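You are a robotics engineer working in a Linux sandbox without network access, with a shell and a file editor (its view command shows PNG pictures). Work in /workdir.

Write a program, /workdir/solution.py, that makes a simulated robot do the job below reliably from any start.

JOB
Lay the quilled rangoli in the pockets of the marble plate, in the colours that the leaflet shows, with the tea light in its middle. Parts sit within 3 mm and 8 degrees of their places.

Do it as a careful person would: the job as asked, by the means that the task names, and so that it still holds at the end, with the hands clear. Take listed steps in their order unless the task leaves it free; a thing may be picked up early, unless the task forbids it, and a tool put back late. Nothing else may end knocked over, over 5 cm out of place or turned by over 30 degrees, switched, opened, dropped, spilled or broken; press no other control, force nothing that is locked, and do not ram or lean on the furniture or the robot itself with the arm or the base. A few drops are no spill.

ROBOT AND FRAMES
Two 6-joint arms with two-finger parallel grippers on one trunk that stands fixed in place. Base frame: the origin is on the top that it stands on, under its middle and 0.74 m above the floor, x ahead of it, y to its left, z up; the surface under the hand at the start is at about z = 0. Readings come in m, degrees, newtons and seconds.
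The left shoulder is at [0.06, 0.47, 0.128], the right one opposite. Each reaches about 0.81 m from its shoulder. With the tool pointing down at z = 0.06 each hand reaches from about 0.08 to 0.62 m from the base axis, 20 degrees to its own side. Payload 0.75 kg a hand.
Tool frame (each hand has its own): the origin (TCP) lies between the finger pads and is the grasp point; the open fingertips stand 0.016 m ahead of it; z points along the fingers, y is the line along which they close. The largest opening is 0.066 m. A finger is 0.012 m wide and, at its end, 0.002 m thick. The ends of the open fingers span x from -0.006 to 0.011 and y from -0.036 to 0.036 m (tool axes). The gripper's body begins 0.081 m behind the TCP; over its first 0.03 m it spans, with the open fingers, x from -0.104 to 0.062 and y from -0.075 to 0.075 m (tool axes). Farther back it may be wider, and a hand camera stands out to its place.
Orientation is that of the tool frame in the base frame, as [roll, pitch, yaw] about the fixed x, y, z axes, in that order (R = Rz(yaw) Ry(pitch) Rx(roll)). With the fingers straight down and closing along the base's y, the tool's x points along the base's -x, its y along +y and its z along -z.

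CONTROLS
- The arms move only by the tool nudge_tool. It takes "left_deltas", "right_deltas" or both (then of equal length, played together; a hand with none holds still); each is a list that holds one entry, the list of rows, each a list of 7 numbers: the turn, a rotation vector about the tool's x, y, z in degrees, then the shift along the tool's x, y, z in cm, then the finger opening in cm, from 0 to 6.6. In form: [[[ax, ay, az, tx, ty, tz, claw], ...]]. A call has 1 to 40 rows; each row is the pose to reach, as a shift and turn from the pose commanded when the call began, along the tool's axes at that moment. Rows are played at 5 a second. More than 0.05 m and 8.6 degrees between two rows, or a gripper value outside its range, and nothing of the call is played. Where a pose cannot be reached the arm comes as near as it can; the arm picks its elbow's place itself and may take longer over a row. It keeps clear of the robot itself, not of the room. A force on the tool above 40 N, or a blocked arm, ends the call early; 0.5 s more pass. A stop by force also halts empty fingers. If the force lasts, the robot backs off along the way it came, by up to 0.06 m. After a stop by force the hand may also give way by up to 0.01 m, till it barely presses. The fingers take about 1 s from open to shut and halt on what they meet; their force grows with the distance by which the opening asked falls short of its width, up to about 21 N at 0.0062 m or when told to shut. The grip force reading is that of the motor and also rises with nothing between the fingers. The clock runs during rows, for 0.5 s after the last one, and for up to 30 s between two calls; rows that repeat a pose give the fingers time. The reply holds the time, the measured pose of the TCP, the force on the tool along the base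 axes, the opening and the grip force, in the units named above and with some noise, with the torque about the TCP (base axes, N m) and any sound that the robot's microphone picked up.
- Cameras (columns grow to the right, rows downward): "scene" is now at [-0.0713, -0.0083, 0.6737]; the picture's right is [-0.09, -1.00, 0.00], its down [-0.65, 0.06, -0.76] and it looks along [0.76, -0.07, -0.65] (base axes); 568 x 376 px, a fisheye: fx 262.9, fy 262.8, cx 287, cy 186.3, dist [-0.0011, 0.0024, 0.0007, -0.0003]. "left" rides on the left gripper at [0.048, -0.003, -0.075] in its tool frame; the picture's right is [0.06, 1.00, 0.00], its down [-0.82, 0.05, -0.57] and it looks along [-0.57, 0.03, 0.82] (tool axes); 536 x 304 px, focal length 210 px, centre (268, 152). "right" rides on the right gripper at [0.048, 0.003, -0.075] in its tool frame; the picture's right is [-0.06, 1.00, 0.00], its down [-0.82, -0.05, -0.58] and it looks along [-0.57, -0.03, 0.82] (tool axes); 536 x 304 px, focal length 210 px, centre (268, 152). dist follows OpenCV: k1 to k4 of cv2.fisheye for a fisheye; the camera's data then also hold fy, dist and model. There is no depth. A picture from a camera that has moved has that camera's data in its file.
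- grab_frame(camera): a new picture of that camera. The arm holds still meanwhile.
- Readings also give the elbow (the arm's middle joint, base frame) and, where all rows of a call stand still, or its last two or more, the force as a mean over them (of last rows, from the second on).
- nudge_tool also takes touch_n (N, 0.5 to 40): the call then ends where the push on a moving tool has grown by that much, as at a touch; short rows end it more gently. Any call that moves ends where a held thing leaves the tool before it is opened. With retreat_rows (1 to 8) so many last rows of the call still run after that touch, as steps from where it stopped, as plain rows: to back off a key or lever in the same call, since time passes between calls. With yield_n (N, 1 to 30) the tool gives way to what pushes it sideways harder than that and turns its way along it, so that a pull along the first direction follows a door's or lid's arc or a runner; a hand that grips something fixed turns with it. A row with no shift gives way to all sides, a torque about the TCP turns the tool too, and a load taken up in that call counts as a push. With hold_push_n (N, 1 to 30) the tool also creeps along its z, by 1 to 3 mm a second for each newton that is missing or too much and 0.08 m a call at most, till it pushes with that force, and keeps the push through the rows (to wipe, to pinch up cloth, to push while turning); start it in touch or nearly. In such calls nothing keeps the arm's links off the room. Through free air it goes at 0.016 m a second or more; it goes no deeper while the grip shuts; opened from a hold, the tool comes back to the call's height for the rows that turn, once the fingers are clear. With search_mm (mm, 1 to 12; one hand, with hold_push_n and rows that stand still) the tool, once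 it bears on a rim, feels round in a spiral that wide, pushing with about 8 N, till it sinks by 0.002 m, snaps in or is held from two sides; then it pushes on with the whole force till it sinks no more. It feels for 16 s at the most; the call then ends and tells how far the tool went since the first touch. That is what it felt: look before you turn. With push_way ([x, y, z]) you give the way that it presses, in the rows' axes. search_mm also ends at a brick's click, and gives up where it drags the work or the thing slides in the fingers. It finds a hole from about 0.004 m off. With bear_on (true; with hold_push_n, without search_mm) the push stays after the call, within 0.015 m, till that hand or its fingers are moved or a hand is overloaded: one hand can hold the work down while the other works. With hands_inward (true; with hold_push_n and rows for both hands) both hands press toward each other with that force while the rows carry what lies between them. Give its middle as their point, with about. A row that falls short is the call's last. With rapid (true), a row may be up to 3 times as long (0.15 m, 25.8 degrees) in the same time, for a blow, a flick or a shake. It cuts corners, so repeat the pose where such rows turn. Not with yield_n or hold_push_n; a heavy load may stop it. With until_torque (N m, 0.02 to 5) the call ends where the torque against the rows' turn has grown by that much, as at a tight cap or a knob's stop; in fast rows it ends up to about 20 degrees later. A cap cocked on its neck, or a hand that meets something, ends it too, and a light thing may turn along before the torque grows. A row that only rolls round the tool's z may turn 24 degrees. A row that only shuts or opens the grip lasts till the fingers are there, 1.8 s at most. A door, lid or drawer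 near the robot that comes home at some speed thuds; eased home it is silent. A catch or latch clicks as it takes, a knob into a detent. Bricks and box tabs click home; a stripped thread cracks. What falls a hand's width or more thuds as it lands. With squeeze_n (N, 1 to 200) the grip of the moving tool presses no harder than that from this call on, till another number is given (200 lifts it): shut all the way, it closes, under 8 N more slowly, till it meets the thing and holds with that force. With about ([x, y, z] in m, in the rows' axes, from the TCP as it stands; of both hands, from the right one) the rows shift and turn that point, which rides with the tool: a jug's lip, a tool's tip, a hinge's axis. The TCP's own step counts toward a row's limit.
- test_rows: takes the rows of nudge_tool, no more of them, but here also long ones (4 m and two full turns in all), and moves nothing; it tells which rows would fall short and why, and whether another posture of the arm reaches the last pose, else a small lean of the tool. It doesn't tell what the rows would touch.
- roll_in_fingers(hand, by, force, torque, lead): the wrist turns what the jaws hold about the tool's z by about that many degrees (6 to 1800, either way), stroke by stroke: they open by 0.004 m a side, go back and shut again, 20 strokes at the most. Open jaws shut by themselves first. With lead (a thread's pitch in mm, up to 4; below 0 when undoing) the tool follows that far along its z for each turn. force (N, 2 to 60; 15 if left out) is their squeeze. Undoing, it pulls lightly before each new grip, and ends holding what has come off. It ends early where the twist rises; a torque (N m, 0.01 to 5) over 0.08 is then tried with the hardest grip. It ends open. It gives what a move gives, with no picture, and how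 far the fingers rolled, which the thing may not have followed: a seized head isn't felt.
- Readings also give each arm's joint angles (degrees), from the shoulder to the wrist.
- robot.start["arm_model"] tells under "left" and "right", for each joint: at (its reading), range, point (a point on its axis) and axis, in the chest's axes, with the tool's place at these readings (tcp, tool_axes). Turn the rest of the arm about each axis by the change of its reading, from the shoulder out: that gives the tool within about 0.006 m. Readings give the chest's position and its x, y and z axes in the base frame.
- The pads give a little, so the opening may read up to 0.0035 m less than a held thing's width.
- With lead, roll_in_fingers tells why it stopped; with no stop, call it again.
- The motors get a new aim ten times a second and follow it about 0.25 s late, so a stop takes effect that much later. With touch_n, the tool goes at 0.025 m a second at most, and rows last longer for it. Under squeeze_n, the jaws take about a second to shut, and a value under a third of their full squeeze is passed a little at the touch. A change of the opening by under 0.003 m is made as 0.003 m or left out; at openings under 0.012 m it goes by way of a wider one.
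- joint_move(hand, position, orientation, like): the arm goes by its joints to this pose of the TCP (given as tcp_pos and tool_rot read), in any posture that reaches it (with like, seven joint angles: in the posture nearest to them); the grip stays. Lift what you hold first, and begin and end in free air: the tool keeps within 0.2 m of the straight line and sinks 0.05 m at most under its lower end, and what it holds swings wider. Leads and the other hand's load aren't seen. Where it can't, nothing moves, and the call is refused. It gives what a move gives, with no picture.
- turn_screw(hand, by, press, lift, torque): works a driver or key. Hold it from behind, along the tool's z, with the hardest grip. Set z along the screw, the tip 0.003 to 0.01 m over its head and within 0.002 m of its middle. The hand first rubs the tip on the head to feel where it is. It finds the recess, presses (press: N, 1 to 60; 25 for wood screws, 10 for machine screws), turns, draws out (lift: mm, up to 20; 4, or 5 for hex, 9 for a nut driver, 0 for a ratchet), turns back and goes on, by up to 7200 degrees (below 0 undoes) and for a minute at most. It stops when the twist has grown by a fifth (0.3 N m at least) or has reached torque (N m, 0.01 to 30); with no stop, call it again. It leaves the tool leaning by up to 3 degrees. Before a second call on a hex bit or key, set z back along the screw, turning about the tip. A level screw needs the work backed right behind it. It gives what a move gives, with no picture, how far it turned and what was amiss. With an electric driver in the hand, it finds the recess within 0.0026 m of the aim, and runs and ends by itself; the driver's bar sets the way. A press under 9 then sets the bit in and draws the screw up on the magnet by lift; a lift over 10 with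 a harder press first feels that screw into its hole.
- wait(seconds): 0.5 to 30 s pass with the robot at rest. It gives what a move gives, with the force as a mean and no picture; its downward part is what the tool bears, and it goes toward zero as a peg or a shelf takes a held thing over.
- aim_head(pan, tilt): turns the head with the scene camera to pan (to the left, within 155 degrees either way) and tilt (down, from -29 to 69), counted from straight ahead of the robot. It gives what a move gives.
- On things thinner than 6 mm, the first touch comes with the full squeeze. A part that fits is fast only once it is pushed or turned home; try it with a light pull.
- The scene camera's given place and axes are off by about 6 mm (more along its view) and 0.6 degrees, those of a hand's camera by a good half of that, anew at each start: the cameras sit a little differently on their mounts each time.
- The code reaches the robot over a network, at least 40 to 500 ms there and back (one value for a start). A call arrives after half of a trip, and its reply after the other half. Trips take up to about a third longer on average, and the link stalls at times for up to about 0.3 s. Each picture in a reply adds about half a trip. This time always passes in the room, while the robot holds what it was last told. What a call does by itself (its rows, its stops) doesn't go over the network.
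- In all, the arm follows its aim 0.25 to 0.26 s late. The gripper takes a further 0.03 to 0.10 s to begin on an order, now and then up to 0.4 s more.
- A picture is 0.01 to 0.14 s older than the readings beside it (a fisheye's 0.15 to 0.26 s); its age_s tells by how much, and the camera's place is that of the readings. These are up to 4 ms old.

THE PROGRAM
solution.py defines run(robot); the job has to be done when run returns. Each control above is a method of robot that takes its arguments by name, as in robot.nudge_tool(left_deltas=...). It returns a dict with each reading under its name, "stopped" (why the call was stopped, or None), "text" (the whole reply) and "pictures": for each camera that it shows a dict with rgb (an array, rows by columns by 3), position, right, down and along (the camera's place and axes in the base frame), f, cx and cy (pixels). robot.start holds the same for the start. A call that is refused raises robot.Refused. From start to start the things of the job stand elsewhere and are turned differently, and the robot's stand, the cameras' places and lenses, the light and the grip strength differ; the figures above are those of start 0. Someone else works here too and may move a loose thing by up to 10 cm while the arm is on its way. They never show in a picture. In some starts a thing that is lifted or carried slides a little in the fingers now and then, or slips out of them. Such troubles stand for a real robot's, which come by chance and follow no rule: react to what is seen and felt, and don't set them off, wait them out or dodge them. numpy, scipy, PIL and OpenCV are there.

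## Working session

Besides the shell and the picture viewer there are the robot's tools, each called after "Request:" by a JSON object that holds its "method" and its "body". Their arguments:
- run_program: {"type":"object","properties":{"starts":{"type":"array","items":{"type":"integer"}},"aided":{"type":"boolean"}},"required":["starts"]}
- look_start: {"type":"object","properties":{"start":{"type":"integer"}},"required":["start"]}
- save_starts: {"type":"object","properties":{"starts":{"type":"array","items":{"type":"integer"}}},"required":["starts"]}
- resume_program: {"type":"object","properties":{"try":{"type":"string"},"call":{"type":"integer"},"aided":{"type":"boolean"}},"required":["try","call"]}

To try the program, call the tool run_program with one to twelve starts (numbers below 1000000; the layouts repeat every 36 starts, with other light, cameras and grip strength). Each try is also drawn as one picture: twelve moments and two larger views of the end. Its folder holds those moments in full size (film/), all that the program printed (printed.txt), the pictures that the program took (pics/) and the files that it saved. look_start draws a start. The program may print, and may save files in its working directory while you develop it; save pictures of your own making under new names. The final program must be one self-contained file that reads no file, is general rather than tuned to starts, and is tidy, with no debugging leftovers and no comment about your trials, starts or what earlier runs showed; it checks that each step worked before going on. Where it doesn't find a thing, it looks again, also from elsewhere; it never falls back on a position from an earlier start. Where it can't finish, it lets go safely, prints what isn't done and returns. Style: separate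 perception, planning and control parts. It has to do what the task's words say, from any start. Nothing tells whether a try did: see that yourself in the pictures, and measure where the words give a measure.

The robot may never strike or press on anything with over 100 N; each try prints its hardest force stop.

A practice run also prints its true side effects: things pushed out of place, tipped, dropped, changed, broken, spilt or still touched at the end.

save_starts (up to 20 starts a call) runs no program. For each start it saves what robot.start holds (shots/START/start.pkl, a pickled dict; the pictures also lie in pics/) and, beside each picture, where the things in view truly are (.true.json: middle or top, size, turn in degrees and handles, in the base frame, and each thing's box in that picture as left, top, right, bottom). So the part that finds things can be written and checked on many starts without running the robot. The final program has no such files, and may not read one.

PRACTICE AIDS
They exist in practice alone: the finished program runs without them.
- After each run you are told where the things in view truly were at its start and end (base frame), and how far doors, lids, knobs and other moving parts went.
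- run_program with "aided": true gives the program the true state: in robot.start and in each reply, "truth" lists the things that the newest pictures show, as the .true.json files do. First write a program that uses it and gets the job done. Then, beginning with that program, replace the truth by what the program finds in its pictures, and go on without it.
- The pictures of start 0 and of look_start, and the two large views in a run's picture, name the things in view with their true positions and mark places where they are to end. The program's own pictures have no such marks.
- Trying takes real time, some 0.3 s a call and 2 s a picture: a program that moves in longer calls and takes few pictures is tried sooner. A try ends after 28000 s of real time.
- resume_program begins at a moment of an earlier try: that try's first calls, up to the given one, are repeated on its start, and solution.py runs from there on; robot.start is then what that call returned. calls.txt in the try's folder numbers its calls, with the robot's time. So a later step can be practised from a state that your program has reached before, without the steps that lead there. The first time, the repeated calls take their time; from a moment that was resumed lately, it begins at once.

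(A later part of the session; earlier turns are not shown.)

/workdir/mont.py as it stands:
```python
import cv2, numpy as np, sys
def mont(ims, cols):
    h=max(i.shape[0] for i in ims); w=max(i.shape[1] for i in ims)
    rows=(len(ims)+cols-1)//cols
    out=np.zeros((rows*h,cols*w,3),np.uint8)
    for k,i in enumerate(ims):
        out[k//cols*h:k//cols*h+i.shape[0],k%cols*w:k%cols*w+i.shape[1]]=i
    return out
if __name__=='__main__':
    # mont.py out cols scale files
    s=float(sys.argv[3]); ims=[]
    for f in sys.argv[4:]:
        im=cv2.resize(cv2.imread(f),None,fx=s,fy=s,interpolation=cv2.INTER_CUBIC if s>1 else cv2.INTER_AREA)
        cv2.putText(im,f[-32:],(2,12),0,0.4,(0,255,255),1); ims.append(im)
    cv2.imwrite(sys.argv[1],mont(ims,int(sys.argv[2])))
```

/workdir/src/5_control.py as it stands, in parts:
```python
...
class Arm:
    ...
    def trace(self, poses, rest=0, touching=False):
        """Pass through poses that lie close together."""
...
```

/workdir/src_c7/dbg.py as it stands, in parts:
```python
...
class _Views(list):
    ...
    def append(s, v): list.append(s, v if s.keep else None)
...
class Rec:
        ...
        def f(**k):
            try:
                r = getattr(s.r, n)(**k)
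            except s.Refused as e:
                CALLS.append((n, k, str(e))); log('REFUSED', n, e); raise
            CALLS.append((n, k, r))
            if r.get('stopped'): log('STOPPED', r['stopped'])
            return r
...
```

```bash
cd /workdir; sed -n 400,750p src/6_job.py; cat src/exp5.py
```

```text
        part = self.close_in(arm, part, move)
        if part is None:
            return None
        height = over_rim(grip_on(part.pose, shape, move.pick_turn, move.lean))
        for gap in np.array([6, 6, 3, 2.5]) * MM:
            if self.grip(arm, part, move, gap, height):
                start = arm.pose
                arm.settle(raised(start, 4 * MM), 3 * MM, 1.5 * MM, 2)
                arm.line(raised(shift @ start, 4 * MM))
                arm.line(raised(shift @ start, MM), STILL)
                part = part._replace(pose=shift @ part.pose)
                self.let_go(arm)
                break
            height += 0.8 * MM * np.sign(arm.opening - span(shape, move.pick_turn)[1])
            self.let_go(arm)
        bench.note(part._replace(crowd=None))
        bench.rise(arm)

    def lift(self, arm):
        """Raise the hand; tells whether it brings a part along."""
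        self.bench.rise(arm)
        if self.load and not arm.holding:
            raise Interrupted("the part has left the fingers")
        return self.load is not None

    def pick(self, arm, part, move):
        """Grip a part that lies flat and lift it; tells whether it is in the hand."""
        part = self.close_in(arm, part, move)
        if part is None:
            return False
        room = room_beside(part, move.pick_turn)
        if room < FINGER_ROOM:
            self.bench.rise(arm)
            self.draw_clear(part)
            return False
        if not self.grip(arm, part, move, finger_gap(room)):
            self.let_go(arm)
            self.bench.note(part._replace(astray=True))
        return self.lift(arm)

    def seize(self, arm, part, move):
        """Grip a part that lies askew or on the plate, by its very top where it is crowded."""
        bench, shape = self.bench, KINDS[part.kind].shape
        tool = grip_on(part.pose, shape, move.pick_turn, move.lean)
        room, lowest = room_beside(part, move.pick_turn), over_rim(tool)
        tries = [(finger_gap(room), lowest), (6 * MM, max(4.5 * MM, lowest + 2 * MM))]
        self.descend(arm, tool)
        for gap, height in tries[::-1] if room < FINGER_ROOM else tries:
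            if self.grip(arm, part, move, gap, height):
                break
            self.let_go(arm)
        else:
            beside = np.array([0, span(shape, move.pick_turn)[1] / 2 + 5 * MM, 0])
            bench.snags = np.vstack([bench.snags, apply(tool, [PADS + beside, PADS - beside])])
            bench.note(part)
        return self.lift(arm)

    def tip_over(self, part):
        """Take a part that stands on its side to a bare spot, and let it fall on its underside."""
        bench, shape = self.bench, KINDS[part.kind].shape
        arm = bench.arm_for(part.pose[:2, 3])
        pinch, slanted = self.planner.tipping(arm.hand, part, bench.plate, bench.bare_spots())
        if slanted is None:
            return bench.dismiss(part)
        self.descend(arm, pinch)
        if not self.pinch(arm, pinch, [shape.height], 8 * MM):
            self.let_go(arm)
            bench.note(part)
            return bench.rise(arm)
        slanted = raised(slanted, 2 * MM - lowest_point(part, slanted @ inv(arm.pose) @ part.pose))
        bench.rise(arm, CARRY + 20 * MM)
        self.descend(arm, raised(slanted, 20 * MM))
        arm.line(raised(slanted, 8 * MM), STILL)
        arm.line(slanted, STILL, touching=True)
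        arm.set_claw(arm.opening + 6 * MM)
        arm.line(arm.pose @ frame((0, 0, -35 * MM)))
        bench.note(Part(part.kind, level(*apply(slanted, TIPS)[:2]), 1.0, astray=True))
        bench.rise(arm, CARRY + 20 * MM)

    def put_down(self, arm, goal, turn):
        """Set the part in the hand down on open ground."""
        part, held, move = self.load
        tool = grip_on(goal, KINDS[part.kind].shape, turn, move.lean)
        tool = raised(tool, goal[2, 3] - lowest_point(part, tool @ held))
        self.bench.travel(arm, self.planner.within_reach(arm.hand, raised(tool, CARRY)))
        arm.settle(raised(tool, 6 * MM), 2 * MM, 2 * MM, 2)
        arm.line(raised(tool, -MM), STILL, touching=True)
        self.let_go(arm)
        self.bench.note(Part(part.kind, goal, part.score))
        self.bench.rise(arm)

    def put_back(self, arm):
        self.bench.rise(arm)
        self.put_down(arm, self.load.part.pose, self.load.move.pick_turn)

    def see_load(self, arm, view):
        """Find how the part sits in the fingers; tells whether it is still level."""
        part, held, _ = self.load
        shape, expected = KINDS[part.kind].shape, arm.pose @ held
        if not arm.holding:
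            raise Interrupted("the part has left the fingers")
        found = None if shape is LIGHT else locate(view, part, expected, ANY_TILT)
        found = expected if found is None else found        # white on white does not show
        slide = top_shift(shape, expected, found)
        upright = tilt_of(slide) < 9 * DEG
        if upright:
            sunk = slide[2, 3] if abs(slide[2, 3]) > 2.5 * MM else 0
            found = expected @ level(*slide[:2, 3], sunk, yaw_of(slide))
            closer = part.face and locate(view, part, found, SAME_TILT)
            found = found if closer is None else closer
        log('held', twist(inv(expected) @ found) * U, 'y', (inv(arm.pose) @ found)[1, 3] * 1000, 'w', arm.opening * 1000)  #D
        self.load = self.load._replace(held=inv(arm.pose) @ found)
        view.hide_part(part.kind, found)
        return upright

    def see_seat(self, view, pocket):
        """Where a view shows a pocket's floor; the tea light's is found from the holder."""
        hidden = view.hidden.copy()
        plate = self.bench.see_plate(view)
        view.hidden = hidden
        if plate is None or pocket.edge:
            return None if plate is None else plate @ pocket.seat
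        seat = plate @ POCKETS[0].seat
        fit = fit_part(view, "holder", seat, spread(0.6 * MM, 0.1 * MM, 0.1 * DEG, 0.1 * DEG),
                       sunk=POCKET_DEPTH)
        log('holder', fit.count, fit.share, fit.swell, twist(inv(seat) @ fit.pose) * U)  #D
        return fit.pose @ inv(POCKETS[0].seat) @ pocket.seat

    def insert(self, arm, seat, depth):
        """Lower the part into its pocket, circling on the edge if need be; gives its height."""
        tool = seat @ inv(self.load.held)

        def offset():
            return twist(inv(seat) @ arm.pose @ self.load.held)

        arm.line(raised(tool, depth + 7 * MM), STILL)
        log('  down', offset() * U)  #D
        for height in (3.5 * MM, 2 * MM, 1.5 * MM):
            arm.line(raised(tool, min(offset()[2], depth + height)), STILL)
            log('  trim', offset() * U)  #D
            if norm(offset()[:2]) < 0.4 * MM and offset()[2] < depth + 3 * MM:
                break
        middle = np.zeros(2)
        for radius in np.array([0, 0.5, 1, 1.4, 1.8, 2.4]) * MM:
            sunk = max(min(offset()[2], depth) - 5.5 * MM, -0.5 * MM) - min(radius, MM)
            angles = np.linspace(0, 2 * np.pi, 12, endpoint=False) if radius else []
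            ring = [level(*(middle + radius * np.array([np.cos(a), np.sin(a)])), sunk,
                          1.5 * DEG * np.sin(2 * a)) for a in angles] + [level(*middle, sunk)]
            arm.trace([seat @ step @ inv(self.load.held) for step in ring], STILL, touching=True)
            log('  circle' if radius else '  press', offset() * U, middle * 1000)  #D
            if offset()[2] < 1.2 * MM + min(radius, MM):
                break
            middle = np.clip(middle - 0.7 * offset()[:2], -4 * MM, 4 * MM)
        return offset()[2]

    def look_at_laid(self, arm, pocket):
        """Draw back from the part just laid and look at it aslant; gives the view and the seat."""
        bench = self.bench
        back = level(*(35 * MM * arm.pose[:2, 0]), 12 * MM)
        arm.line(self.planner.within_reach(arm.hand, back @ arm.pose), STILL)
        view = arm.look()
        bench.filled.append(pocket)
        seat = self.see_seat(view, pocket)
        bench.filled.remove(pocket)
        return view, seat

    def release(self, arm, pocket):
        """Let go; the part counts as laid only if it is then seen to sit level in its pocket."""
        bench, (part, held, move) = self.bench, self.load
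        shape, released = KINDS[part.kind].shape, arm.pose @ held
        self.let_go(arm)
        arm.claw = OPEN
        if shape is LIGHT:
            bench.rise(arm, 65 * MM)
        above = raised(arm.pose, 4 * MM)
        view, seat = self.look_at_laid(arm, pocket)
        if seat is None:
            bench.rise(arm)
            bench.find_plate_again()
            return bench.search_near(part.kind, bench.plate @ pocket.seat)
        expected = turned_like(seat, released, shape)
        found = locate(view, part, expected, ANY_TILT)
        if found is None:
            arm.line(self.planner.within_reach(arm.hand, above), STILL)
            found = locate(arm.look(), part, expected, ANY_TILT)
        if found is None:
            log('CHECK unseen')  #D
            bench.note(Part(part.kind, released, 1.0, astray=True))
        elif sits_in(pocket, seat, found):
            bench.filled.append(pocket)
        else:
            log('REJECTED')  #D
            dip = (inv(seat) @ found)[:2, 2]
            self.aims[pocket] = self.aims[pocket] @ level(*(0.4 * MM * dip / max(norm(dip), 0.06)))
            self.take_out(arm, part, move, found)
        bench.rise(arm)

    def take_out(self, arm, part, move, pose):
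        """Lift out a part that has caught on its pocket's edge, and put it back where it lay."""
        tool = grip_on(pose, KINDS[part.kind].shape, move.pick_turn, move.lean)
        arm.line(self.planner.within_reach(arm.hand, raised(tool, 28 * MM)))
        caught = Part(part.kind, pose, 1.0, astray=True)
        if self.grip(arm, caught, move, 6 * MM):
            self.load = self.load._replace(part=part)
            self.put_back(arm)
        else:
            self.let_go(arm)
            self.bench.note(caught)

    def place(self, arm, pocket):
        """Lay the part in the hand in its pocket, or else put it back."""
        bench, move, shape = self.bench, self.load.move, KINDS[pocket.kind].shape
        tool = grip_on(bench.plate @ pocket.seat, shape, move.place_turn, move.lean)
        hover = raised(tool, pocket.depth + 17 * MM)
        bench.travel(arm, self.planner.within_reach(arm.hand, raised(hover, 30 * MM)))
        for good_enough in (2.5 * MM, 3.5 * MM):
            arm.line(hover, STILL)
            view = arm.look()
            if not self.see_load(arm, view):
                break
            seat = self.see_seat(view, pocket)
            if seat is None:
                self.put_back(arm)
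                return bench.find_plate_again()
            seat = turned_like(seat @ self.aims[pocket], arm.pose @ self.load.held, shape)
            if self.insert(arm, seat, pocket.depth) < good_enough:
                return self.release(arm, pocket)
        log('PUTBACK')  #D
        self.put_back(arm)

    def relay(self, part, pocket):
        """Take a part to a bare spot from which a hand can take it on to its pocket."""
        bench = self.bench
        stopover, move = self.planner.relay(part, pocket, bench.plate, bench.bare_spots())
        log('RELAY', move.hand, move.cost, move.pick_turn / DEG, move.lean / DEG)  #D
        if move.hand is None:
            return bench.dismiss(part)
        arm = bench.arms[move.hand]
        if (self.seize if part.astray else self.pick)(arm, part, move):
            self.put_down(arm, stopover, move.place_turn)

    def retrieve(self, stray, pocket):
        """Find out how a part lies that has gone astray, and get it to lie flat in the open."""
        bench = self.bench
        part = bench.study(stray)
        if part is None:
            bench.dismiss(stray, LIKELY)
            if stray.score > LIKELY:
                bench.search_near(stray.kind, stray.pose)
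        elif tilt_of(part.pose) > ON_ITS_SIDE:
            self.tip_over(part)
        elif tilt_of(part.pose) > ASKEW or part.pose[2, 3] > TRAY_FLOOR + 3 * MM:
            self.relay(part, pocket)
        else:
            bench.note(Part(part.kind, level(*part.pose[:3, 3], yaw_of(part.pose)), part.score))

    def transfer(self, parts, pockets):
        """Take one of the parts to one of the pockets, or else a step nearer to it."""
        bench = self.bench
        part, pocket, move = self.planner.assign(parts, pockets, bench.plate)
        log('==', part.kind, part.pose[:3, 3] * 1000, 'pocket', POCKETS.index(pocket), move.hand, move.cost, move.lean / DEG, 'astray' * part.astray)  #D
        if part.astray:
            self.retrieve(part, pocket)
        elif move.hand is None or (room_beside(part, move.pick_turn) < FINGER_ROOM
                                   and apart(part.pose, bench.plate) < PLATE_RADIUS + 30 * MM):
            self.relay(part, pocket)
        elif self.pick(bench.arms[move.hand], part, move):
            self.place(bench.arms[move.hand], pocket)

    def get_clear(self, stop=None):
        """After an interrupted move: lift the hand away and set down what it still holds."""
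        bench, arm = self.bench, self.bench.busy
        if isinstance(stop, FellShort):
            self.planner.widen_ball()
        for _ in range(3):
            try:
                if self.load and not arm.holding:
                    self.load = None
                if not self.load and arm.claw == 0:
                    arm.set_claw(arm.opening + 15 * MM)
                bench.rise(arm, CARRY + 15 * MM)
                arm.anchor()
                if self.load:
                    self.put_back(arm)
                return
            except FellShort:
                self.planner.widen_ball()
            except Interrupted:
                continue
        raise Failure("the arm keeps being stopped")

    def persist(self, action, *arguments):
        """Do something, and anew after getting clear whenever one of its moves is stopped."""
        for _ in range(4):
            try:
                return action(*arguments)
            except Interrupted as stop:
                log('INTERRUPTED', stop, self.bench.busy.opening * 1000, self.bench.busy.pose[:3, 3] * 1000)  #D
                reason = stop
                self.get_clear(stop)
        raise Failure(f"a move keeps being stopped ({reason})")

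    def do_step(self, step):
        bench, kind = self.bench, step[0].kind
        bench.snags = bench.snags[:0]
        for _ in range(12 + 4 * len(step)):
            pockets = [pocket for pocket in step if pocket not in bench.filled]
            parts = pockets and self.persist(bench.candidates, kind, len(pockets))
            if not parts:
                return
            try:
                self.transfer(parts, pockets)
            except Interrupted as stop:
                log('INTERRUPTED', stop, self.bench.busy.opening * 1000, self.bench.busy.pose[:3, 3] * 1000)  #D
                where, known = bench.busy.pose, len(bench.loose)
                self.get_clear(stop)
                if len(bench.loose) == known:
                    self.persist(bench.search_near, kind, where)

    def do(self):
        bench = self.bench
        self.persist(bench.prepare)
        self.persist(bench.survey, NEAR_SPOTS)
        for _ in range(3):
            for step in STEPS:
                if step[0].edge or POCKETS[0] in bench.filled:
                    self.do_step(step)
            self.persist(bench.review)
            if not bench.missing():
                return
            bench.loose, bench.mistaken = [], []

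    def finish(self):
        """Leave the hands empty and out of the way."""
        if self.bench.busy:
            self.get_clear()
            self.persist(self.bench.park)


def run(robot):
    job = Job(robot)
    for stage in (job.do, job.finish):
        try:
            stage()
        except Exception as trouble:            # whatever it is, the hands still have to let go
            print(f"Cannot go on: {type(trouble).__name__}: {trouble}")
            log(traceback.format_exc())  #D
    missing = job.bench.missing()
    print("Not laid: " + ", ".join(missing) if missing else "The rangoli is laid.")

_place, _study = Job.place, Bench.study
_rng = np.random.default_rng(int(1e6 * 0.37))
_dropped = set()
DROP = {0: 'way', 1: 'rim', 2: 'plate', 7: 'rim', 8: 'rim', 9: 'plate', 13: 'rim', 14: 'plate'}
STEPS[:] = [STEPS[0], STEPS[1][:2], STEPS[3][:3], STEPS[4][:2]]


class Enough(BaseException): pass


_do = Job.do
def do(self):
    try: _do(self)
    except Enough: pass
Job.do = do
_tr = Job.transfer
def tr(self, *a):
    if len(CALLS) > 800: raise Enough
    return _tr(self, *a)
Job.transfer = tr
Bench.review = lambda self: (_ for _ in ()).throw(Enough())


def place(self, arm, pocket):
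    n = POCKETS.index(pocket)
    key = (pocket.kind, sum(p.kind == pocket.kind for p in self.bench.filled))
    n = [p.kind for p in POCKETS].index(pocket.kind) + key[1]
    if n in DROP and key not in _dropped:
        _dropped.add(key)
        rng = np.random.default_rng([n, int(abs(self.bench.plate[0, 3]) * 1e4)])
        c, now = self.bench.plate[:2, 3], (arm.pose @ self.load.held)[:2, 3]
        way = (now - c) / norm(now - c)
        r = {'rim': PLATE_RADIUS + rng.uniform(-2, 9) * MM, 'plate': rng.uniform(0.03, 0.11), 'way': rng.uniform(0.13, norm(now - c))}[DROP[n]]
        goal = level(*(c + r * way - now)) @ arm.pose
        self.bench.travel(arm, self.planner.within_reach(arm.hand, goal), STILL)
        log('DROP', DROP[n], (arm.pose @ self.load.held)[:3, 3] * 1000)
        arm.set_claw(arm.opening + 6 * MM)
        arm.set_claw(0)
        raise Interrupted('dropped on purpose')
    return _place(self, arm, pocket)


def study(self, part):
    r = _study(self, part)
    c = [c for c in CALLS if c[0] == 'grab_frame'][-1]
    for t in c[2].get('truth', []):
        if 'plate' not in t['name'] and norm(np.array(t['centre'][:2]) - part.pose[:2, 3]) < 0.025:
            mid = None if r is None else apply(r.pose, [-0.0085 * ('petal' in part.kind), 0, 0.0075]) * 1000
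            log('TRUE', t['name'][14:], np.array(t['centre']) * 1000, t['tilt'], 'mid', mid)
    return r


Job.place, Bench.study = place, study
```

```bash
cd /workdir; cp -r src src_c8; ls; ls runs | tail -15; cat ed.py; cat pics.py; cat replay.py; cat src/dbg.py; cat build.py
```

```text
anom.py
build.py
cal1.pkl
chk.pkl
e1.py
e2.py
e3.py
e4.py
e5.py
e60.py
e61.py
e62.py
e63.py
e64.py
e65.py
e66.py
e70.py
e71.py
ed.py
geo.py
kin.py
mont.py
ov.py
pics
pics.py
pv.py
replay.py
runs
shots
solution.py
src
src_c2
src_c3
src_c4
src_c5
src_c6
src_c7
src_c8
start0
summ.py
summ2.py
t1.py
t10.py
t11.py
t12.py
t13.py
t14.py
t15.py
t16.py
t17.py
t18.py
t19.py
t2.py
t20.py
t21.py
t22.py
t23.py
t24.py
t25.py
t26.py
t27.py
t28.py
t29.py
t3.py
t30.py
t31.py
t32.py
t33.py
t34.py
t35.py
t36.py
t37.py
t38.py
t39.py
t4.py
t40.py
t41.py
t42.py
t43.py
t44.py
t45.py
t46.py
t47.py
t5.py
t50.py
t51.py
t52.py
t53.py
t54.py
t55.py
t56.py
t57.py
t58.py
t59.py
t6.py
t60.py
t61.py
t62.py
t63.py
t64.py
t65.py
t66.py
t67.py
t7.py
t8.py
t9.py
up.py
v
views.py
026_start60
026_start65
027_start22
028_start71
028_start72
028_start73
028_start74
028_start76
028_start77
028_start78
028_start79
028_start80
028_start81
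028_start84
028_start86
def sub(f,a,b):
    f='/workdir/src/'+f+'.py'; s=open(f).read(); assert s.count(a)==1,(f,s.count(a),a); open(f,'w').write(s.replace(a,b,1))
def between(f,a,b,new):
    f='/workdir/src/'+f+'.py'; s=open(f).read(); i=s.index(a); j=s.index(b,i+1) if b else len(s); open(f,'w').write(s[:i]+new+s[j:])
import sys,glob,cv2
from mont import mont
ims=[]
for a in sys.argv[1:]:
    r,vs=a.split(':'); F=sorted(glob.glob(f'runs/{r}/pics/*.png'),key=lambda f:int(f.split('/')[-1].split('_')[0]))[3:]
    for v in vs.split(','):
        im=cv2.imread(F[int(v)]); im=cv2.resize(im,(536,304)); cv2.putText(im,f'{r} {v}',(4,14),0,.5,(0,255,255),1); ims.append(im)
cv2.imwrite('v/a.png',mont(ims,3 if len(ims)>4 else 2))
import pickle,sys,os
class End(BaseException): pass
class Fake:
    class Refused(Exception): pass
    replay=True
    def __init__(s,d): s.start,s.calls=pickle.load(open(d+'/log.pkl','rb')); s.i=0
    def __getattr__(s,n):
        def f(**k):
            if s.i>=len(s.calls) or s.calls[s.i][0]!=n: raise End(s.i)
            s.i+=1; r=s.calls[s.i-1][2]
            if isinstance(r,str): raise s.Refused(r)
            return r
        return f
def replay(d,src=None):
    g={}; exec(compile(open(src or d+'/solution.py').read(),'sol','exec'),g)
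    try: g['run'](Fake(d))
    except End as e: print('replay ended at',e)
    return g
def overlay(v,scale=2,box=None):
    import cv2,numpy as np
    im=(v.raw[:,:,::-1]*255).astype(np.uint8).copy()
    e=cv2.morphologyEx(v.hidden,cv2.MORPH_GRADIENT,np.ones((2,2),np.uint8))>0; im[e]=(255,255,0)
    im=cv2.resize(im,None,fx=scale,fy=scale,interpolation=cv2.INTER_CUBIC)
    for m,t,g in getattr(v,'dbg',[]):
        for a,b,c in zip(m,t,g):
            cv2.circle(im,tuple((((a+.5)*scale-.5)*16).astype(int)),16,(0,255,0) if c else (0,0,255),-1,cv2.LINE_AA,4)
    if box: im=im[box[1]*scale:box[3]*scale,box[0]*scale:box[2]*scale]
    return im


import resource, pickle, time, traceback
class _Views(list):
    keep = False
    def append(s, v): list.append(s, v if s.keep else None)
VIEWS = _Views()
U = np.r_[[1000] * 3, [1 / DEG] * 3]
np.set_printoptions(precision=2, suppress=True, linewidth=220)
LINES = []
CALLS = []


def log(*a):
    LINES.append(f'[{len(CALLS)}|v{len(VIEWS)-1}] ' + ' '.join(f'{x:.2f}' if isinstance(x, float) else str(x) for x in a))
    if not VIEWS.keep: open('trace.txt', 'a').write(LINES[-1] + '\n')


class Rec:
    def __init__(s, robot):
        s.r = robot; s.start = robot.start; s.Refused = robot.Refused

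    def __getattr__(s, n):
        def f(**k):
            try:
                r = getattr(s.r, n)(**k)
            except s.Refused as e:
                CALLS.append((n, k, str(e))); log('REFUSED', n, e); raise
            CALLS.append((n, k, r))
            if r.get('stopped'): log('STOPPED', r['stopped'])
            return r
        return f


_run = run


def run(robot):
    t0 = time.process_time()
    VIEWS.keep = type(robot).__name__ == 'Fake'
    try:
        _run(Rec(robot))
    except Exception:
        LINES.append(traceback.format_exc()); print(LINES[-1])
    finally:
        if type(robot).__name__ != 'Fake':
            pickle.dump((robot.start, CALLS), open('log.pkl', 'wb'))
            open('trace.txt', 'w').write('\n'.join(LINES) + '\n')
            print('cpu', round(time.process_time() - t0), 'calls', len(CALLS), 'views', len(VIEWS), 'MB', resource.getrusage(0).ru_maxrss // 1024)
import sys,re
# build.py [extra] : development build;  build.py final : the clean program
parts=['1_model','2_perception','3_arm','4_planning','5_control','6_job']
src=''.join(open(f'/workdir/src/{n}.py').read() for n in parts)
if sys.argv[1:]==['final']:
    src=''.join(l for l in src.splitlines(True) if not l.rstrip().endswith('#D'))
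else:
    src+=''.join(open(f'/workdir/src/{n}.py').read() for n in sys.argv[1:]+['dbg'])
open('/workdir/solution.py','w').write(src); compile(src,'solution.py','exec')
```

```bash
cd /workdir; grep -n "" runs/028_start76/trace.txt | sed -n '/tea light/,$p' | grep -v settle | cut -c1-220 | sed -n 1,10p; echo ...; grep -n "== tea light" runs/028_start76/trace.txt | head -3; ls runs/028_start76; ls runs/028_start76/pics | head; ls runs/028_start76/pics | wc -l
```

```text
23:[53|v21] looked (0.26, np.float64(-0.54)) blue coil 0.90@0.228,-0.471 green leaf 0.79@0.407,-0.491 green leaf 0.83@0.228,-0.395 green leaf 0.75@0.285,-0.395 orange petal 0.75@0.284,-0.309 pink petal 0.91@0.227,-0.309 
24:[55|v22] looked (0.44, np.float64(-0.44)) holder 0.92@0.399,-0.345
25:[57|v23] looked (0.34, np.float64(-0.36)) orange petal 0.75@0.341,-0.310 yellow coil 0.53@0.259,-0.611
26:[59|v24] looked (0.22, np.float64(-0.3))
27:[61|v25] looked (0.16, np.float64(-0.14))
28:[61|v25] == holder [ 398.57 -344.85    2.  ] pocket 0 right 0.02 0.00 
29:[63|v26] inspect holder 0.95 119 0.99 1.08 [ 399.39 -346.49    4.04    0.04   -0.13    0.  ]
30:[63|v26] room inf
31:[65|v27] inspect holder 0.96 114 0.95 1.02 [ 399.33 -346.43    4.1     0.09   -0.3     0.  ]
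32:[65|v27] room inf
...
482:[566|v111] == tea light [ 418.57 -595.85    2.  ] pocket 19 right 0.00 0.00 
494:[583|v113] == tea light [ 419.63 -596.95   -0.16] pocket 19 right 0.00 0.00 
496:[585|v114] == tea light [ 419.63 -596.95   -0.16] pocket 19 right 0.00 0.00 astray
calls.txt
film
film.png
log.pkl
pics
printed.txt
solution.py
trace.txt
000_left.json
000_left.png
000_right.json
000_right.png
000_scene.json
000_scene.png
008_scene.json
008_scene.png
011_left.json
011_left.png
1624
```

```bash
cd /workdir; sed -n 482,520p runs/028_start76/trace.txt | cut -c1-220; sed -n 566,584p runs/028_start76/calls.txt | cut -c1-300; python3 pics.py 028_start76:112,113,135,169,405,406
```

```text
[566|v111] == tea light [ 418.57 -595.85    2.  ] pocket 19 right 0.00 0.00 
[568|v112] inspect tea light 0.94 84 0.93 -0.05 [ 419.68 -597.11   -0.     -0.01    0.04    0.  ]
[568|v112] room inf
[570|v113] inspect tea light 0.92 87 0.97 -0.03 [ 419.63 -596.95   -0.16   -0.05    0.03    0.  ]
[570|v113] room inf
[571|v113]     settle [-0.47 -1.28 -1.39]
[572|v113]     settle [ 0.15 -0.23  1.41]
[573|v113]     settle [0.05 0.38 0.28]
[574|v113] grip 36.70 [ 0.41  0.07  1.    0.04  0.11 -0.03]
[576|v113] STOPPED stopped in row 23 (right hand): the held thing left the tool; the commanded pose is now the measured one
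[576|v113] INTERRUPTED stopped in row 23 (right hand): the held thing left the tool; the commanded pose is now the measured one 8.40 [ 292.   -128.22  103.37]
[579|v113]     settle [ 0.66 -0.54 -1.6 ]
[583|v113] == tea light [ 419.63 -596.95   -0.16] pocket 19 right 0.00 0.00 
[585|v114] inspect tea light -0.25 39 0.43 3.24 [ 390.73 -627.17    0.09    0.01   -0.04   -0.  ]
[585|v114] == tea light [ 419.63 -596.95   -0.16] pocket 19 right 0.00 0.00 astray
[587|v115] looked (np.float64(0.4596334713592736), np.float64(-0.59694638310329))
[589|v116] looked (np.float64(0.5596334713592737), np.float64(-0.59694638310329))
[591|v117] looked (np.float64(0.35963347135927365), np.float64(-0.59694638310329))
[593|v118] looked (0.26, np.float64(-0.54))
[595|v119] looked (0.44, np.float64(-0.44))
[597|v120] looked (0.34, np.float64(-0.36))
[599|v121] looked (0.22, np.float64(-0.3))
[601|v122] looked (0.16, np.float64(-0.14))
[603|v123] looked (0.13, np.float64(-0.04))
[605|v124] looked (0.28, np.float64(-0.04))
[607|v125] looked (0.42, np.float64(-0.15))
[609|v126] looked (0.5, np.float64(-0.36))
[611|v127] looked (0.38, np.float64(-0.64))
[613|v128] looked (0.16, np.float64(-0.64))
[616|v129] looked (0.26, np.float64(0.54))
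[618|v130] looked (0.44, np.float64(0.44))
[620|v131] looked (0.34, np.float64(0.36))
[622|v132] looked (0.22, np.float64(0.3)) tea light 0.38@0.304,0.396
[624|v133] looked (0.16, np.float64(0.14))
[626|v134] looked (0.13, np.float64(0.04))
[628|v135] looked (0.28, np.float64(0.04)) tea light 0.35@0.291,-0.164
[630|v136] looked (0.42, np.float64(0.15))
[632|v137] looked (0.5, np.float64(0.36))
[634|v138] looked (0.38, np.float64(0.64))
566 956.5 s nudge_tool
567 963.4 s nudge_tool
568 963.4 s grab_frame
569 965.5 s nudge_tool
570 965.6 s grab_frame
571 967.1 s nudge_tool
572 968.5 s nudge_tool
573 969.8 s nudge_tool
574 971.4 s nudge_tool
575 973.0 s nudge_tool
576 979.0 s nudge_tool
577 979.8 s joint_move
578 985.1 s nudge_tool
579 987.1 s nudge_tool
580 988.5 s nudge_tool
581 989.5 s nudge_tool
582 990.5 s nudge_tool
583 991.9 s nudge_tool
584 993.4 s nudge_tool
```

View /workdir/v/a.png

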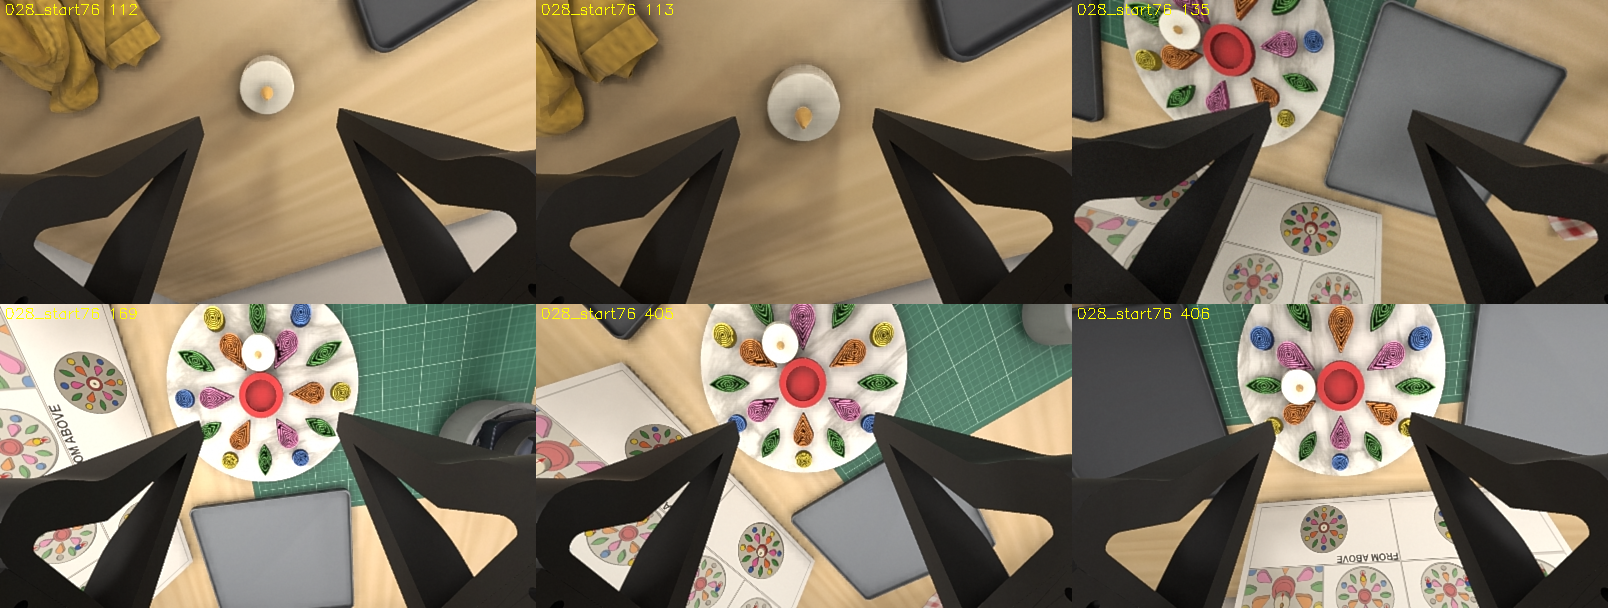

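```bash
cd /workdir; cat > t70.py <<'E'
import glob,re,cv2,numpy as np
from mont import mont
ims=[]
def pic(r,v):
    F=sorted(glob.glob(f'{r}/pics/*.png'),key=lambda f:int(f.split('/')[-1].split('_')[0]))[3:]
    return cv2.imread(F[v])
for r in sorted(glob.glob('runs/02[458]_*')):
    t=open(r+'/trace.txt').read()
    m=re.findall(r'\|v(\d+)\] inspect tea light',t)
    if not m: continue
    im=pic(r,int(m[0]))[40:150,215:325]
    im=cv2.resize(im,None,fx=2,fy=2,interpolation=cv2.INTER_CUBIC); cv2.putText(im,r[5:],(2,12),0,.45,(0,255,255),1); ims.append(im)
for v,(x,y) in {135:(108,55),169:(258,55),405:(244,55),406:(226,83)}.items():
    im=pic('runs/028_start76',v)[y-55:y+55,x-55:x+55]; ims.append(cv2.resize(im,None,fx=2,fy=2,interpolation=cv2.INTER_CUBIC))
cv2.imwrite('v/a.png',mont(ims,8))
E
python3 t70.py; grep -c "held thing left" runs/02[2-8]_*/trace.txt | grep -v ":0"; ls -d runs/02[2-8]_* | wc -l
```

```text
runs/025_start60/trace.txt:2
runs/028_start71/trace.txt:2
runs/028_start76/trace.txt:2
39
```

View /workdir/v/a.png

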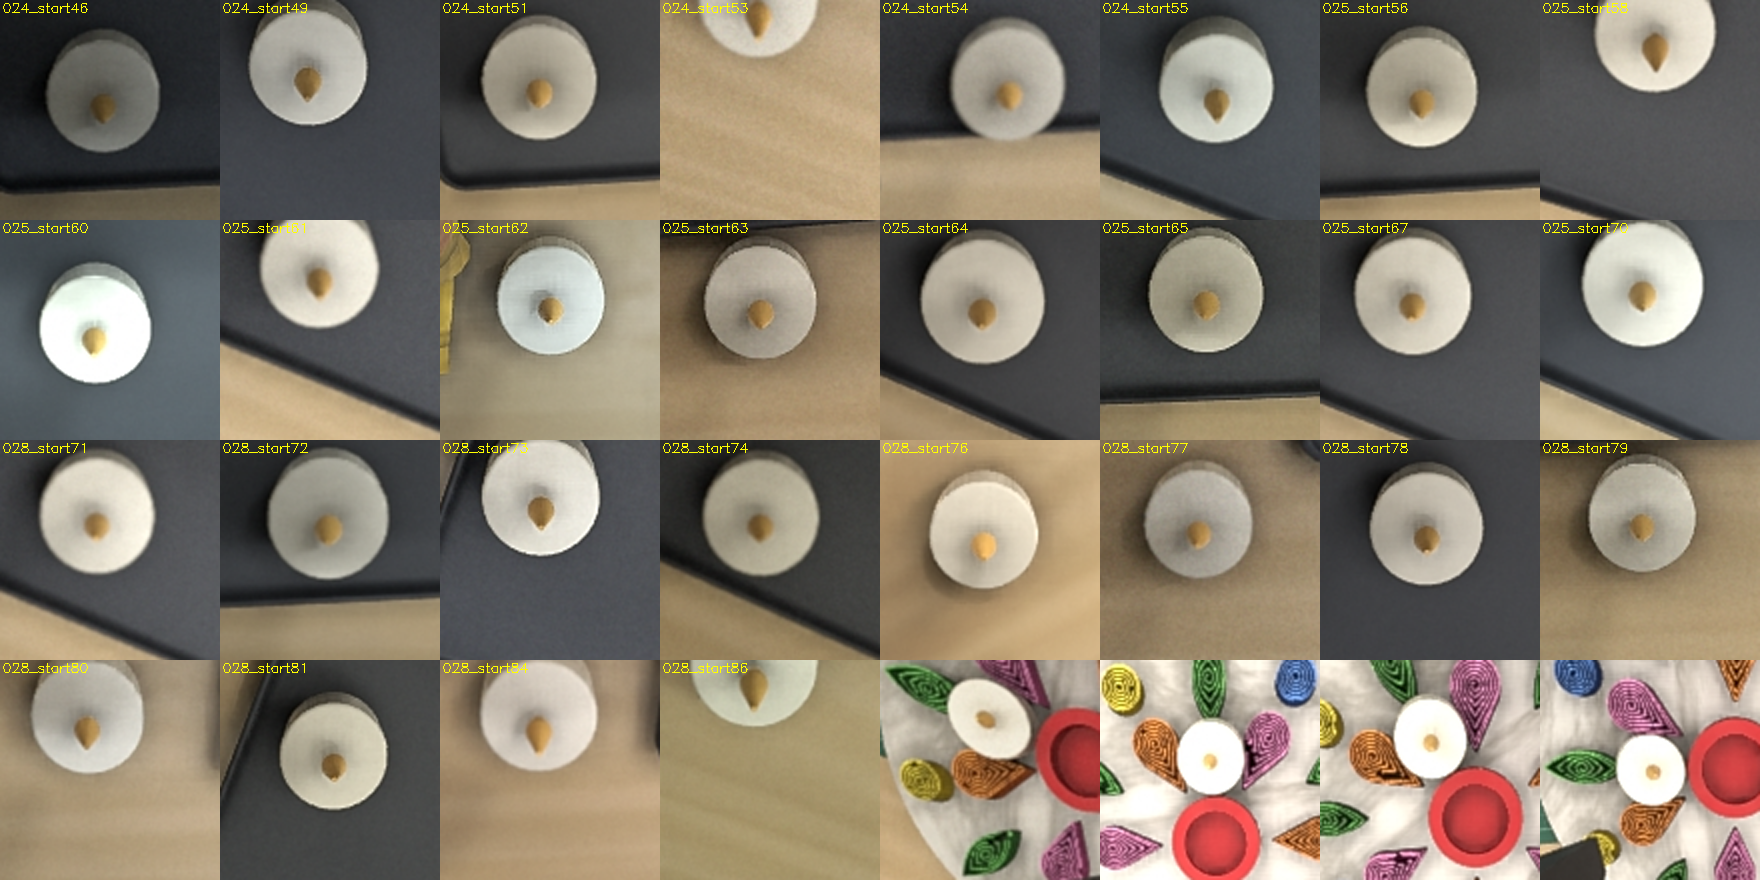

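```bash
cd /workdir; grep -n "yellow" runs/028_start84/trace.txt | grep -v looked | cut -c1-200 | head -24; cat > t71.py <<'E'
import glob,re,cv2,numpy as np
from mont import mont
def pic(r,v):
    F=sorted(glob.glob(f'{r}/pics/*.png'),key=lambda f:int(f.split('/')[-1].split('_')[0]))[3:]
    return cv2.imread(F[v])
ims=[]
for v in (115,116,117,118):
    im=pic('runs/028_start84',v)[20:160,200:340]
    ims.append(cv2.resize(im,None,fx=3,fy=3,interpolation=cv2.INTER_NEAREST))
cv2.imwrite('v/a.png',mont(ims,4))
E
python3 t71.py; ls v/tr | head -40; cat t67.py | head -60
```

```text
474:[559|v106] == yellow coil [ 327.4  -323.43    2.  ] pocket 17 right 0.54 0.00 
475:[561|v107] inspect yellow coil 0.82 64 1.00 0.76 [ 329.17 -322.9     4.     -0.03   -0.04    0.  ]
477:[563|v108] inspect yellow coil 0.84 63 0.98 0.78 [ 328.99 -323.25    3.59   -0.07   -0.08   -0.  ]
495:[581|v110] CHECK yellow coil [-0.3   0.13  0.08 -0.03 -0.37 -0.  ] tilt 0.37
496:[582|v110] == yellow coil [ 370.32 -296.92    2.  ] pocket 18 right 0.95 -8.00 
497:[584|v111] inspect yellow coil 0.81 64 1.00 0.80 [ 371.85 -294.53    4.02    0.02   -0.01   -0.  ]
499:[586|v112] inspect yellow coil 0.83 64 1.00 0.78 [ 371.86 -294.79    3.8     0.01   -0.02   -0.  ]
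516:[603|v114] CHECK yellow coil [ 0.71  0.48 -0.03 -0.91 -0.36 -0.  ] tilt 0.98
517:[604|v114] == yellow coil [368.97 370.98   2.  ] pocket 16 left 0.16 0.00 
518:[607|v115] inspect yellow coil 0.37 64 1.00 0.30 [369.2  371.46   4.01  -0.01  -0.01  -0.  ]
519:[607|v115] == yellow coil [368.97 370.98   2.  ] pocket 16 left 0.16 0.00 astray
520:[613|v118] STUDY yellow coil 0.86 [374.45 368.4    4.14] 61.42 -29.61
522:[617|v119] == yellow coil [ 296.15 -612.18    2.  ] pocket 16 None inf 0.00 
525:[622|v121] inspect yellow coil 0.52 10 0.21 6.13 [ 267.54 -579.04    4.1    -0.01    0.02   -0.  ]
526:[622|v121] == yellow coil [ 296.15 -612.18    2.  ] pocket 16 None inf 0.00 astray
527:[628|v124] STUDY yellow coil 25.49 [ 328.85 -573.81  -32.38] 43.97 -95.35
528:[628|v124] == yellow coil [ 256.85 -509.78    2.  ] pocket 16 None inf 0.00 
531:[634|v126] inspect yellow coil 0.58 18 0.28 6.19 [ 253.48 -512.81    4.07    0.01    0.02   -0.  ]
532:[634|v126] == yellow coil [ 256.85 -509.78    2.  ] pocket 16 None inf 0.00 astray
533:[640|v129] STUDY yellow coil 8.72 [ 264.18 -510.27   13.16] 31.03 46.50
534:[640|v129] == yellow coil [ 347.9  -565.43    2.  ] pocket 16 None inf 0.00 
537:[646|v131] inspect yellow coil 0.61 12 0.19 2.81 [ 361.09 -547.4     0.05    0.      0.      0.  ]
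538:[646|v131] == yellow coil [ 347.9  -565.43    2.  ] pocket 16 None inf 0.00 astray
539:[652|v134] STUDY yellow coil 8.58 [ 344.07 -556.51    0.87] 31.34 36.27
022_start39.pkl
022_start47.pkl
022_start52.pkl
022_start69.pkl
024_start46.pkl
024_start49.pkl
024_start51.pkl
024_start53.pkl
024_start54.pkl
024_start55.pkl
025_start56.pkl
025_start58.pkl
025_start60.pkl
025_start61.pkl
025_start62.pkl
025_start63.pkl
025_start64.pkl
025_start65.pkl
025_start67.pkl
025_start70.pkl
import pickle,sys,numpy as np,cv2
g={}; exec(open('solution.py').read().split('import resource')[0],g)
g['log']=lambda *a:None
globals().update(g)
out=[]
for r in('024_start49','024_start46','025_start58','024_start51'):
    st,calls=pickle.load(open(f'runs/{r}/log.pkl','rb'))
    p=[c[2]['pictures']['left'] for c in calls if c[0]=='grab_frame' and c[1]['camera']=='left'][0]
    v=View(p,camera_pose(p)); s,pl=match_plate(v,(0.32,0),0.12); f=fit_plate(v,pl,ROUGH,[],WIDE_SEARCH)
    t=np.linspace(0.13,-0.13,320); y,x=np.meshgrid(t,t)
    im=v.sample(v.raw.mean(2),v.project(apply(f.pose,np.dstack([x,y,0*x]))))
    m=np.percentile(im,75); im=np.clip((im/m-0.8)/0.25,0,1)
    out.append((im*255).astype(np.uint8)); print(r,yaw_of(f.pose)/DEG)
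cv2.imwrite('v/a.png',np.hstack(out))
```

View /workdir/v/a.png

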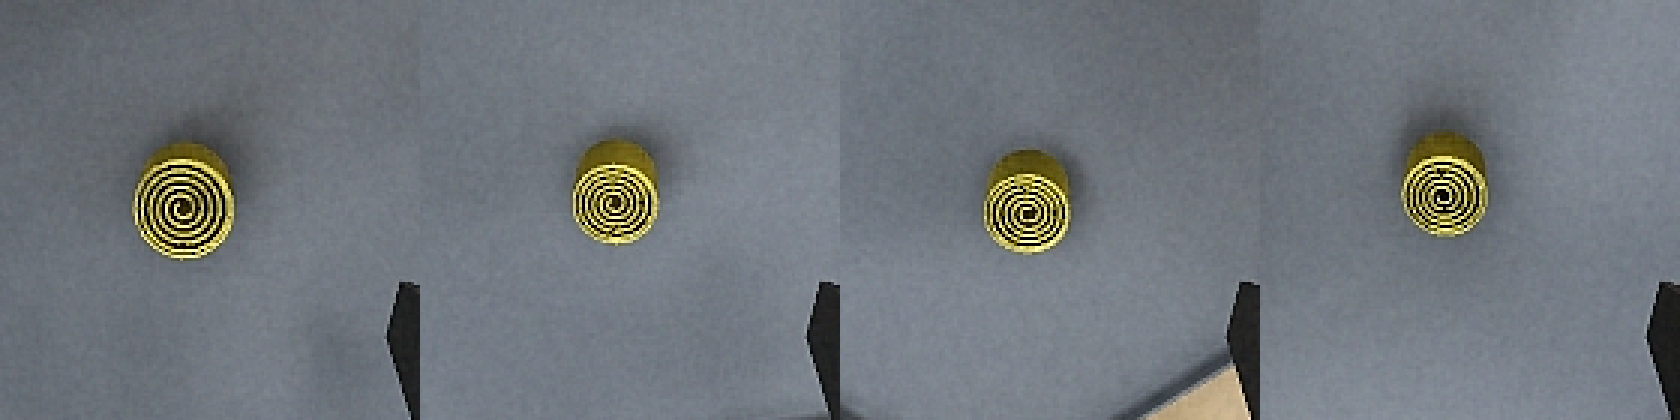

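```bash
cd /workdir; grep -l "v/tr" t*.py e*.py; cat $(grep -l "v/tr" t*.py e*.py | head -2); du -sh v/tr; df -h /workdir | tail -1
```

```text
t56.py
t58.py
t60.py
t66.py
import sys,pickle,numpy as np
from replay import Fake,End
def go(name):
    d='runs/'+name
    g={}; exec(compile(open(d+'/solution.py').read(),'sol','exec'),g)
    B,J=g['Bench'],g['Job']; T=[]; V=g['VIEWS']; S=[]
    def app(self,v):
        if len(self): self[-1]=None
        list.append(self,v)
    type(V).append=app
    def pack(v): return dict(rgb=(v.raw*255).round().astype(np.uint8),pose=v.pose,f=v.focal[0],cx=v.centre[0]+.5,cy=v.centre[1]+.5,hidden=None,n=len(V)-1)
    def rec(what,arm,**k):
        if not T: return
        T[-1].append(dict(what=what,view=pack(V[-1]),tool=arm.pose,opening=arm.opening,hand=arm.hand,white=arm.white,readings=arm.readings.copy(),aim=arm.aim.copy(),**k))
    o1,o2,o3,o4,o5,o6,o7=B.inspect,J.close_in,J.see_load,J.look_at_laid,g['sits_in'],J.insert,B.sight_plate
    def close_in(s,arm,part,move): T.append([]); return o2(s,arm,part,move)
    def inspect(s,arm,part,cov=None):
        r=o1(s,arm,part,cov); rec('inspect',arm,kind=part.kind,pose=None if r[0] is None else r[0].pose); return r
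    def see_load(s,arm,view):
        before=s.load.held; r=o3(s,arm,view); rec('load',arm,before=before,held=s.load.held,ok=r); return r
    def look_at_laid(s,arm,pocket):
        r=o4(s,arm,pocket); rec('laid',arm,seat=r[1],pocket=g['POCKETS'].index(pocket)); return r
    def sits_in(pocket,seat,pose):
        r=o5(pocket,seat,pose); T[-1].append(dict(what='check',found=pose,ok=r)); return r
    def insert(s,arm,seat,depth):
        r=o6(s,arm,seat,depth); T[-1].append(dict(what='insert',z=r,seat=seat)); return r
    def sight(s,arm,near):
        r=o7(s,arm,near)
        if r: S.append(dict(hand=arm.hand,readings=r.readings,plate=r.plate,info=r.information,aim=arm.aim.copy(),cal=True))
        return r
    o8=B.see_plate
    def see_plate(s,view):
        fits=[]; of=g['fit_plate']
        g['fit_plate']=lambda *a:(fits.append(of(*a)),fits[-1])[1]
        r=o8(s,view); g['fit_plate']=of
        if r is not None: S.append(dict(hand=s.busy.hand,readings=s.busy.readings,plate=np.linalg.inv(view.pose)@r,info=fits[0].information,aim=s.busy.aim.copy(),cal=False))
        return r
    B.inspect,J.close_in,J.see_load,J.look_at_laid,g['sits_in'],J.insert,B.sight_plate,B.see_plate=inspect,close_in,see_load,look_at_laid,sits_in,insert,sight,see_plate
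    F=Fake(d); F.calls=F.calls[:900]
    try: g['run'](F)
    except End as e: pass
    pickle.dump((T,S,F.start),open(f'v/tr/{name}.pkl','wb'))
for n in sys.argv[1:]: go(n)
import glob,pickle,sys,numpy as np,cv2
g={}; exec(open('solution.py').read().split('import resource')[0],g)
g['log']=lambda *a:None
globals().update(g)
np.set_printoptions(precision=2,suppress=True,linewidth=200)
U=np.r_[[1000]*3,[1/DEG]*3]
def mk(r):
    v=View(r['view'],r['view']['pose'],r['white']); v.hide_fingers(r['tool'],r['opening']); return v
def depth(part,near,far,lat):
    # the face of the near view at trial depths, matched in the far view
    kind,pose=part
    face=face_of(near,kind,pose)
    f,score=fit_face(far,face,pose,spread(3*MM,6*MM,0.05*DEG,0.3*DEG))
    return twist(top_shift(KINDS[kind].shape,pose,f)),score,f
R=[]
for fn in sorted(glob.glob('v/tr/*.pkl')):
    T,S,start=pickle.load(open(fn,'rb'))
    for t in T:
        I=[r for r in t if r['what']=='inspect' and r['pose'] is not None]
        C=[r for r in t if r['what']=='check']; L=[r for r in t if r['what']=='laid']
        if len(I)!=2 or not C or I[1]['kind'] in('holder','tea light') or L[0]['seat'] is None: continue
        kind=I[1]['kind']; sh=KINDS[kind].shape
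        miss=top_shift(sh,turned_like(L[0]['seat'],C[0]['found'],sh),C[0]['found'])
        far,near=mk(I[0]),mk(I[1])
        tw,score,f=depth((kind,I[1]['pose']),near,far,0)
        top=apply(I[1]['pose'],[0,0,sh.height]); top2=apply(f,[0,0,sh.height])
        R.append(dict(run=fn[5:-4],hand=I[1]['hand'],kind=kind,pose=I[1]['pose'],z=miss[2,3],tilt=tilt_of(miss),score=score,top=top,top2=top2,cn=near.pose[:3,3],cf=far.pose[:3,3],cl=L[0]['view']['pose'][:3,3],seat=L[0]['seat'],ok=C[0]['ok']))
pickle.dump(R,open('v/depth.pkl','wb'))
889M	v/tr
/dev/vda        252G   12G   70G  15% /
```

```bash
cd /workdir; time (ls runs | grep 028_ | xargs -n1 -P1 python3 t56.py) 2>&1 | tail -5; ls v/tr | wc -l
```

```text
Still running in the background as job /tmp/bash_jobs.1000/574d2592d850 (pid 16992).
```

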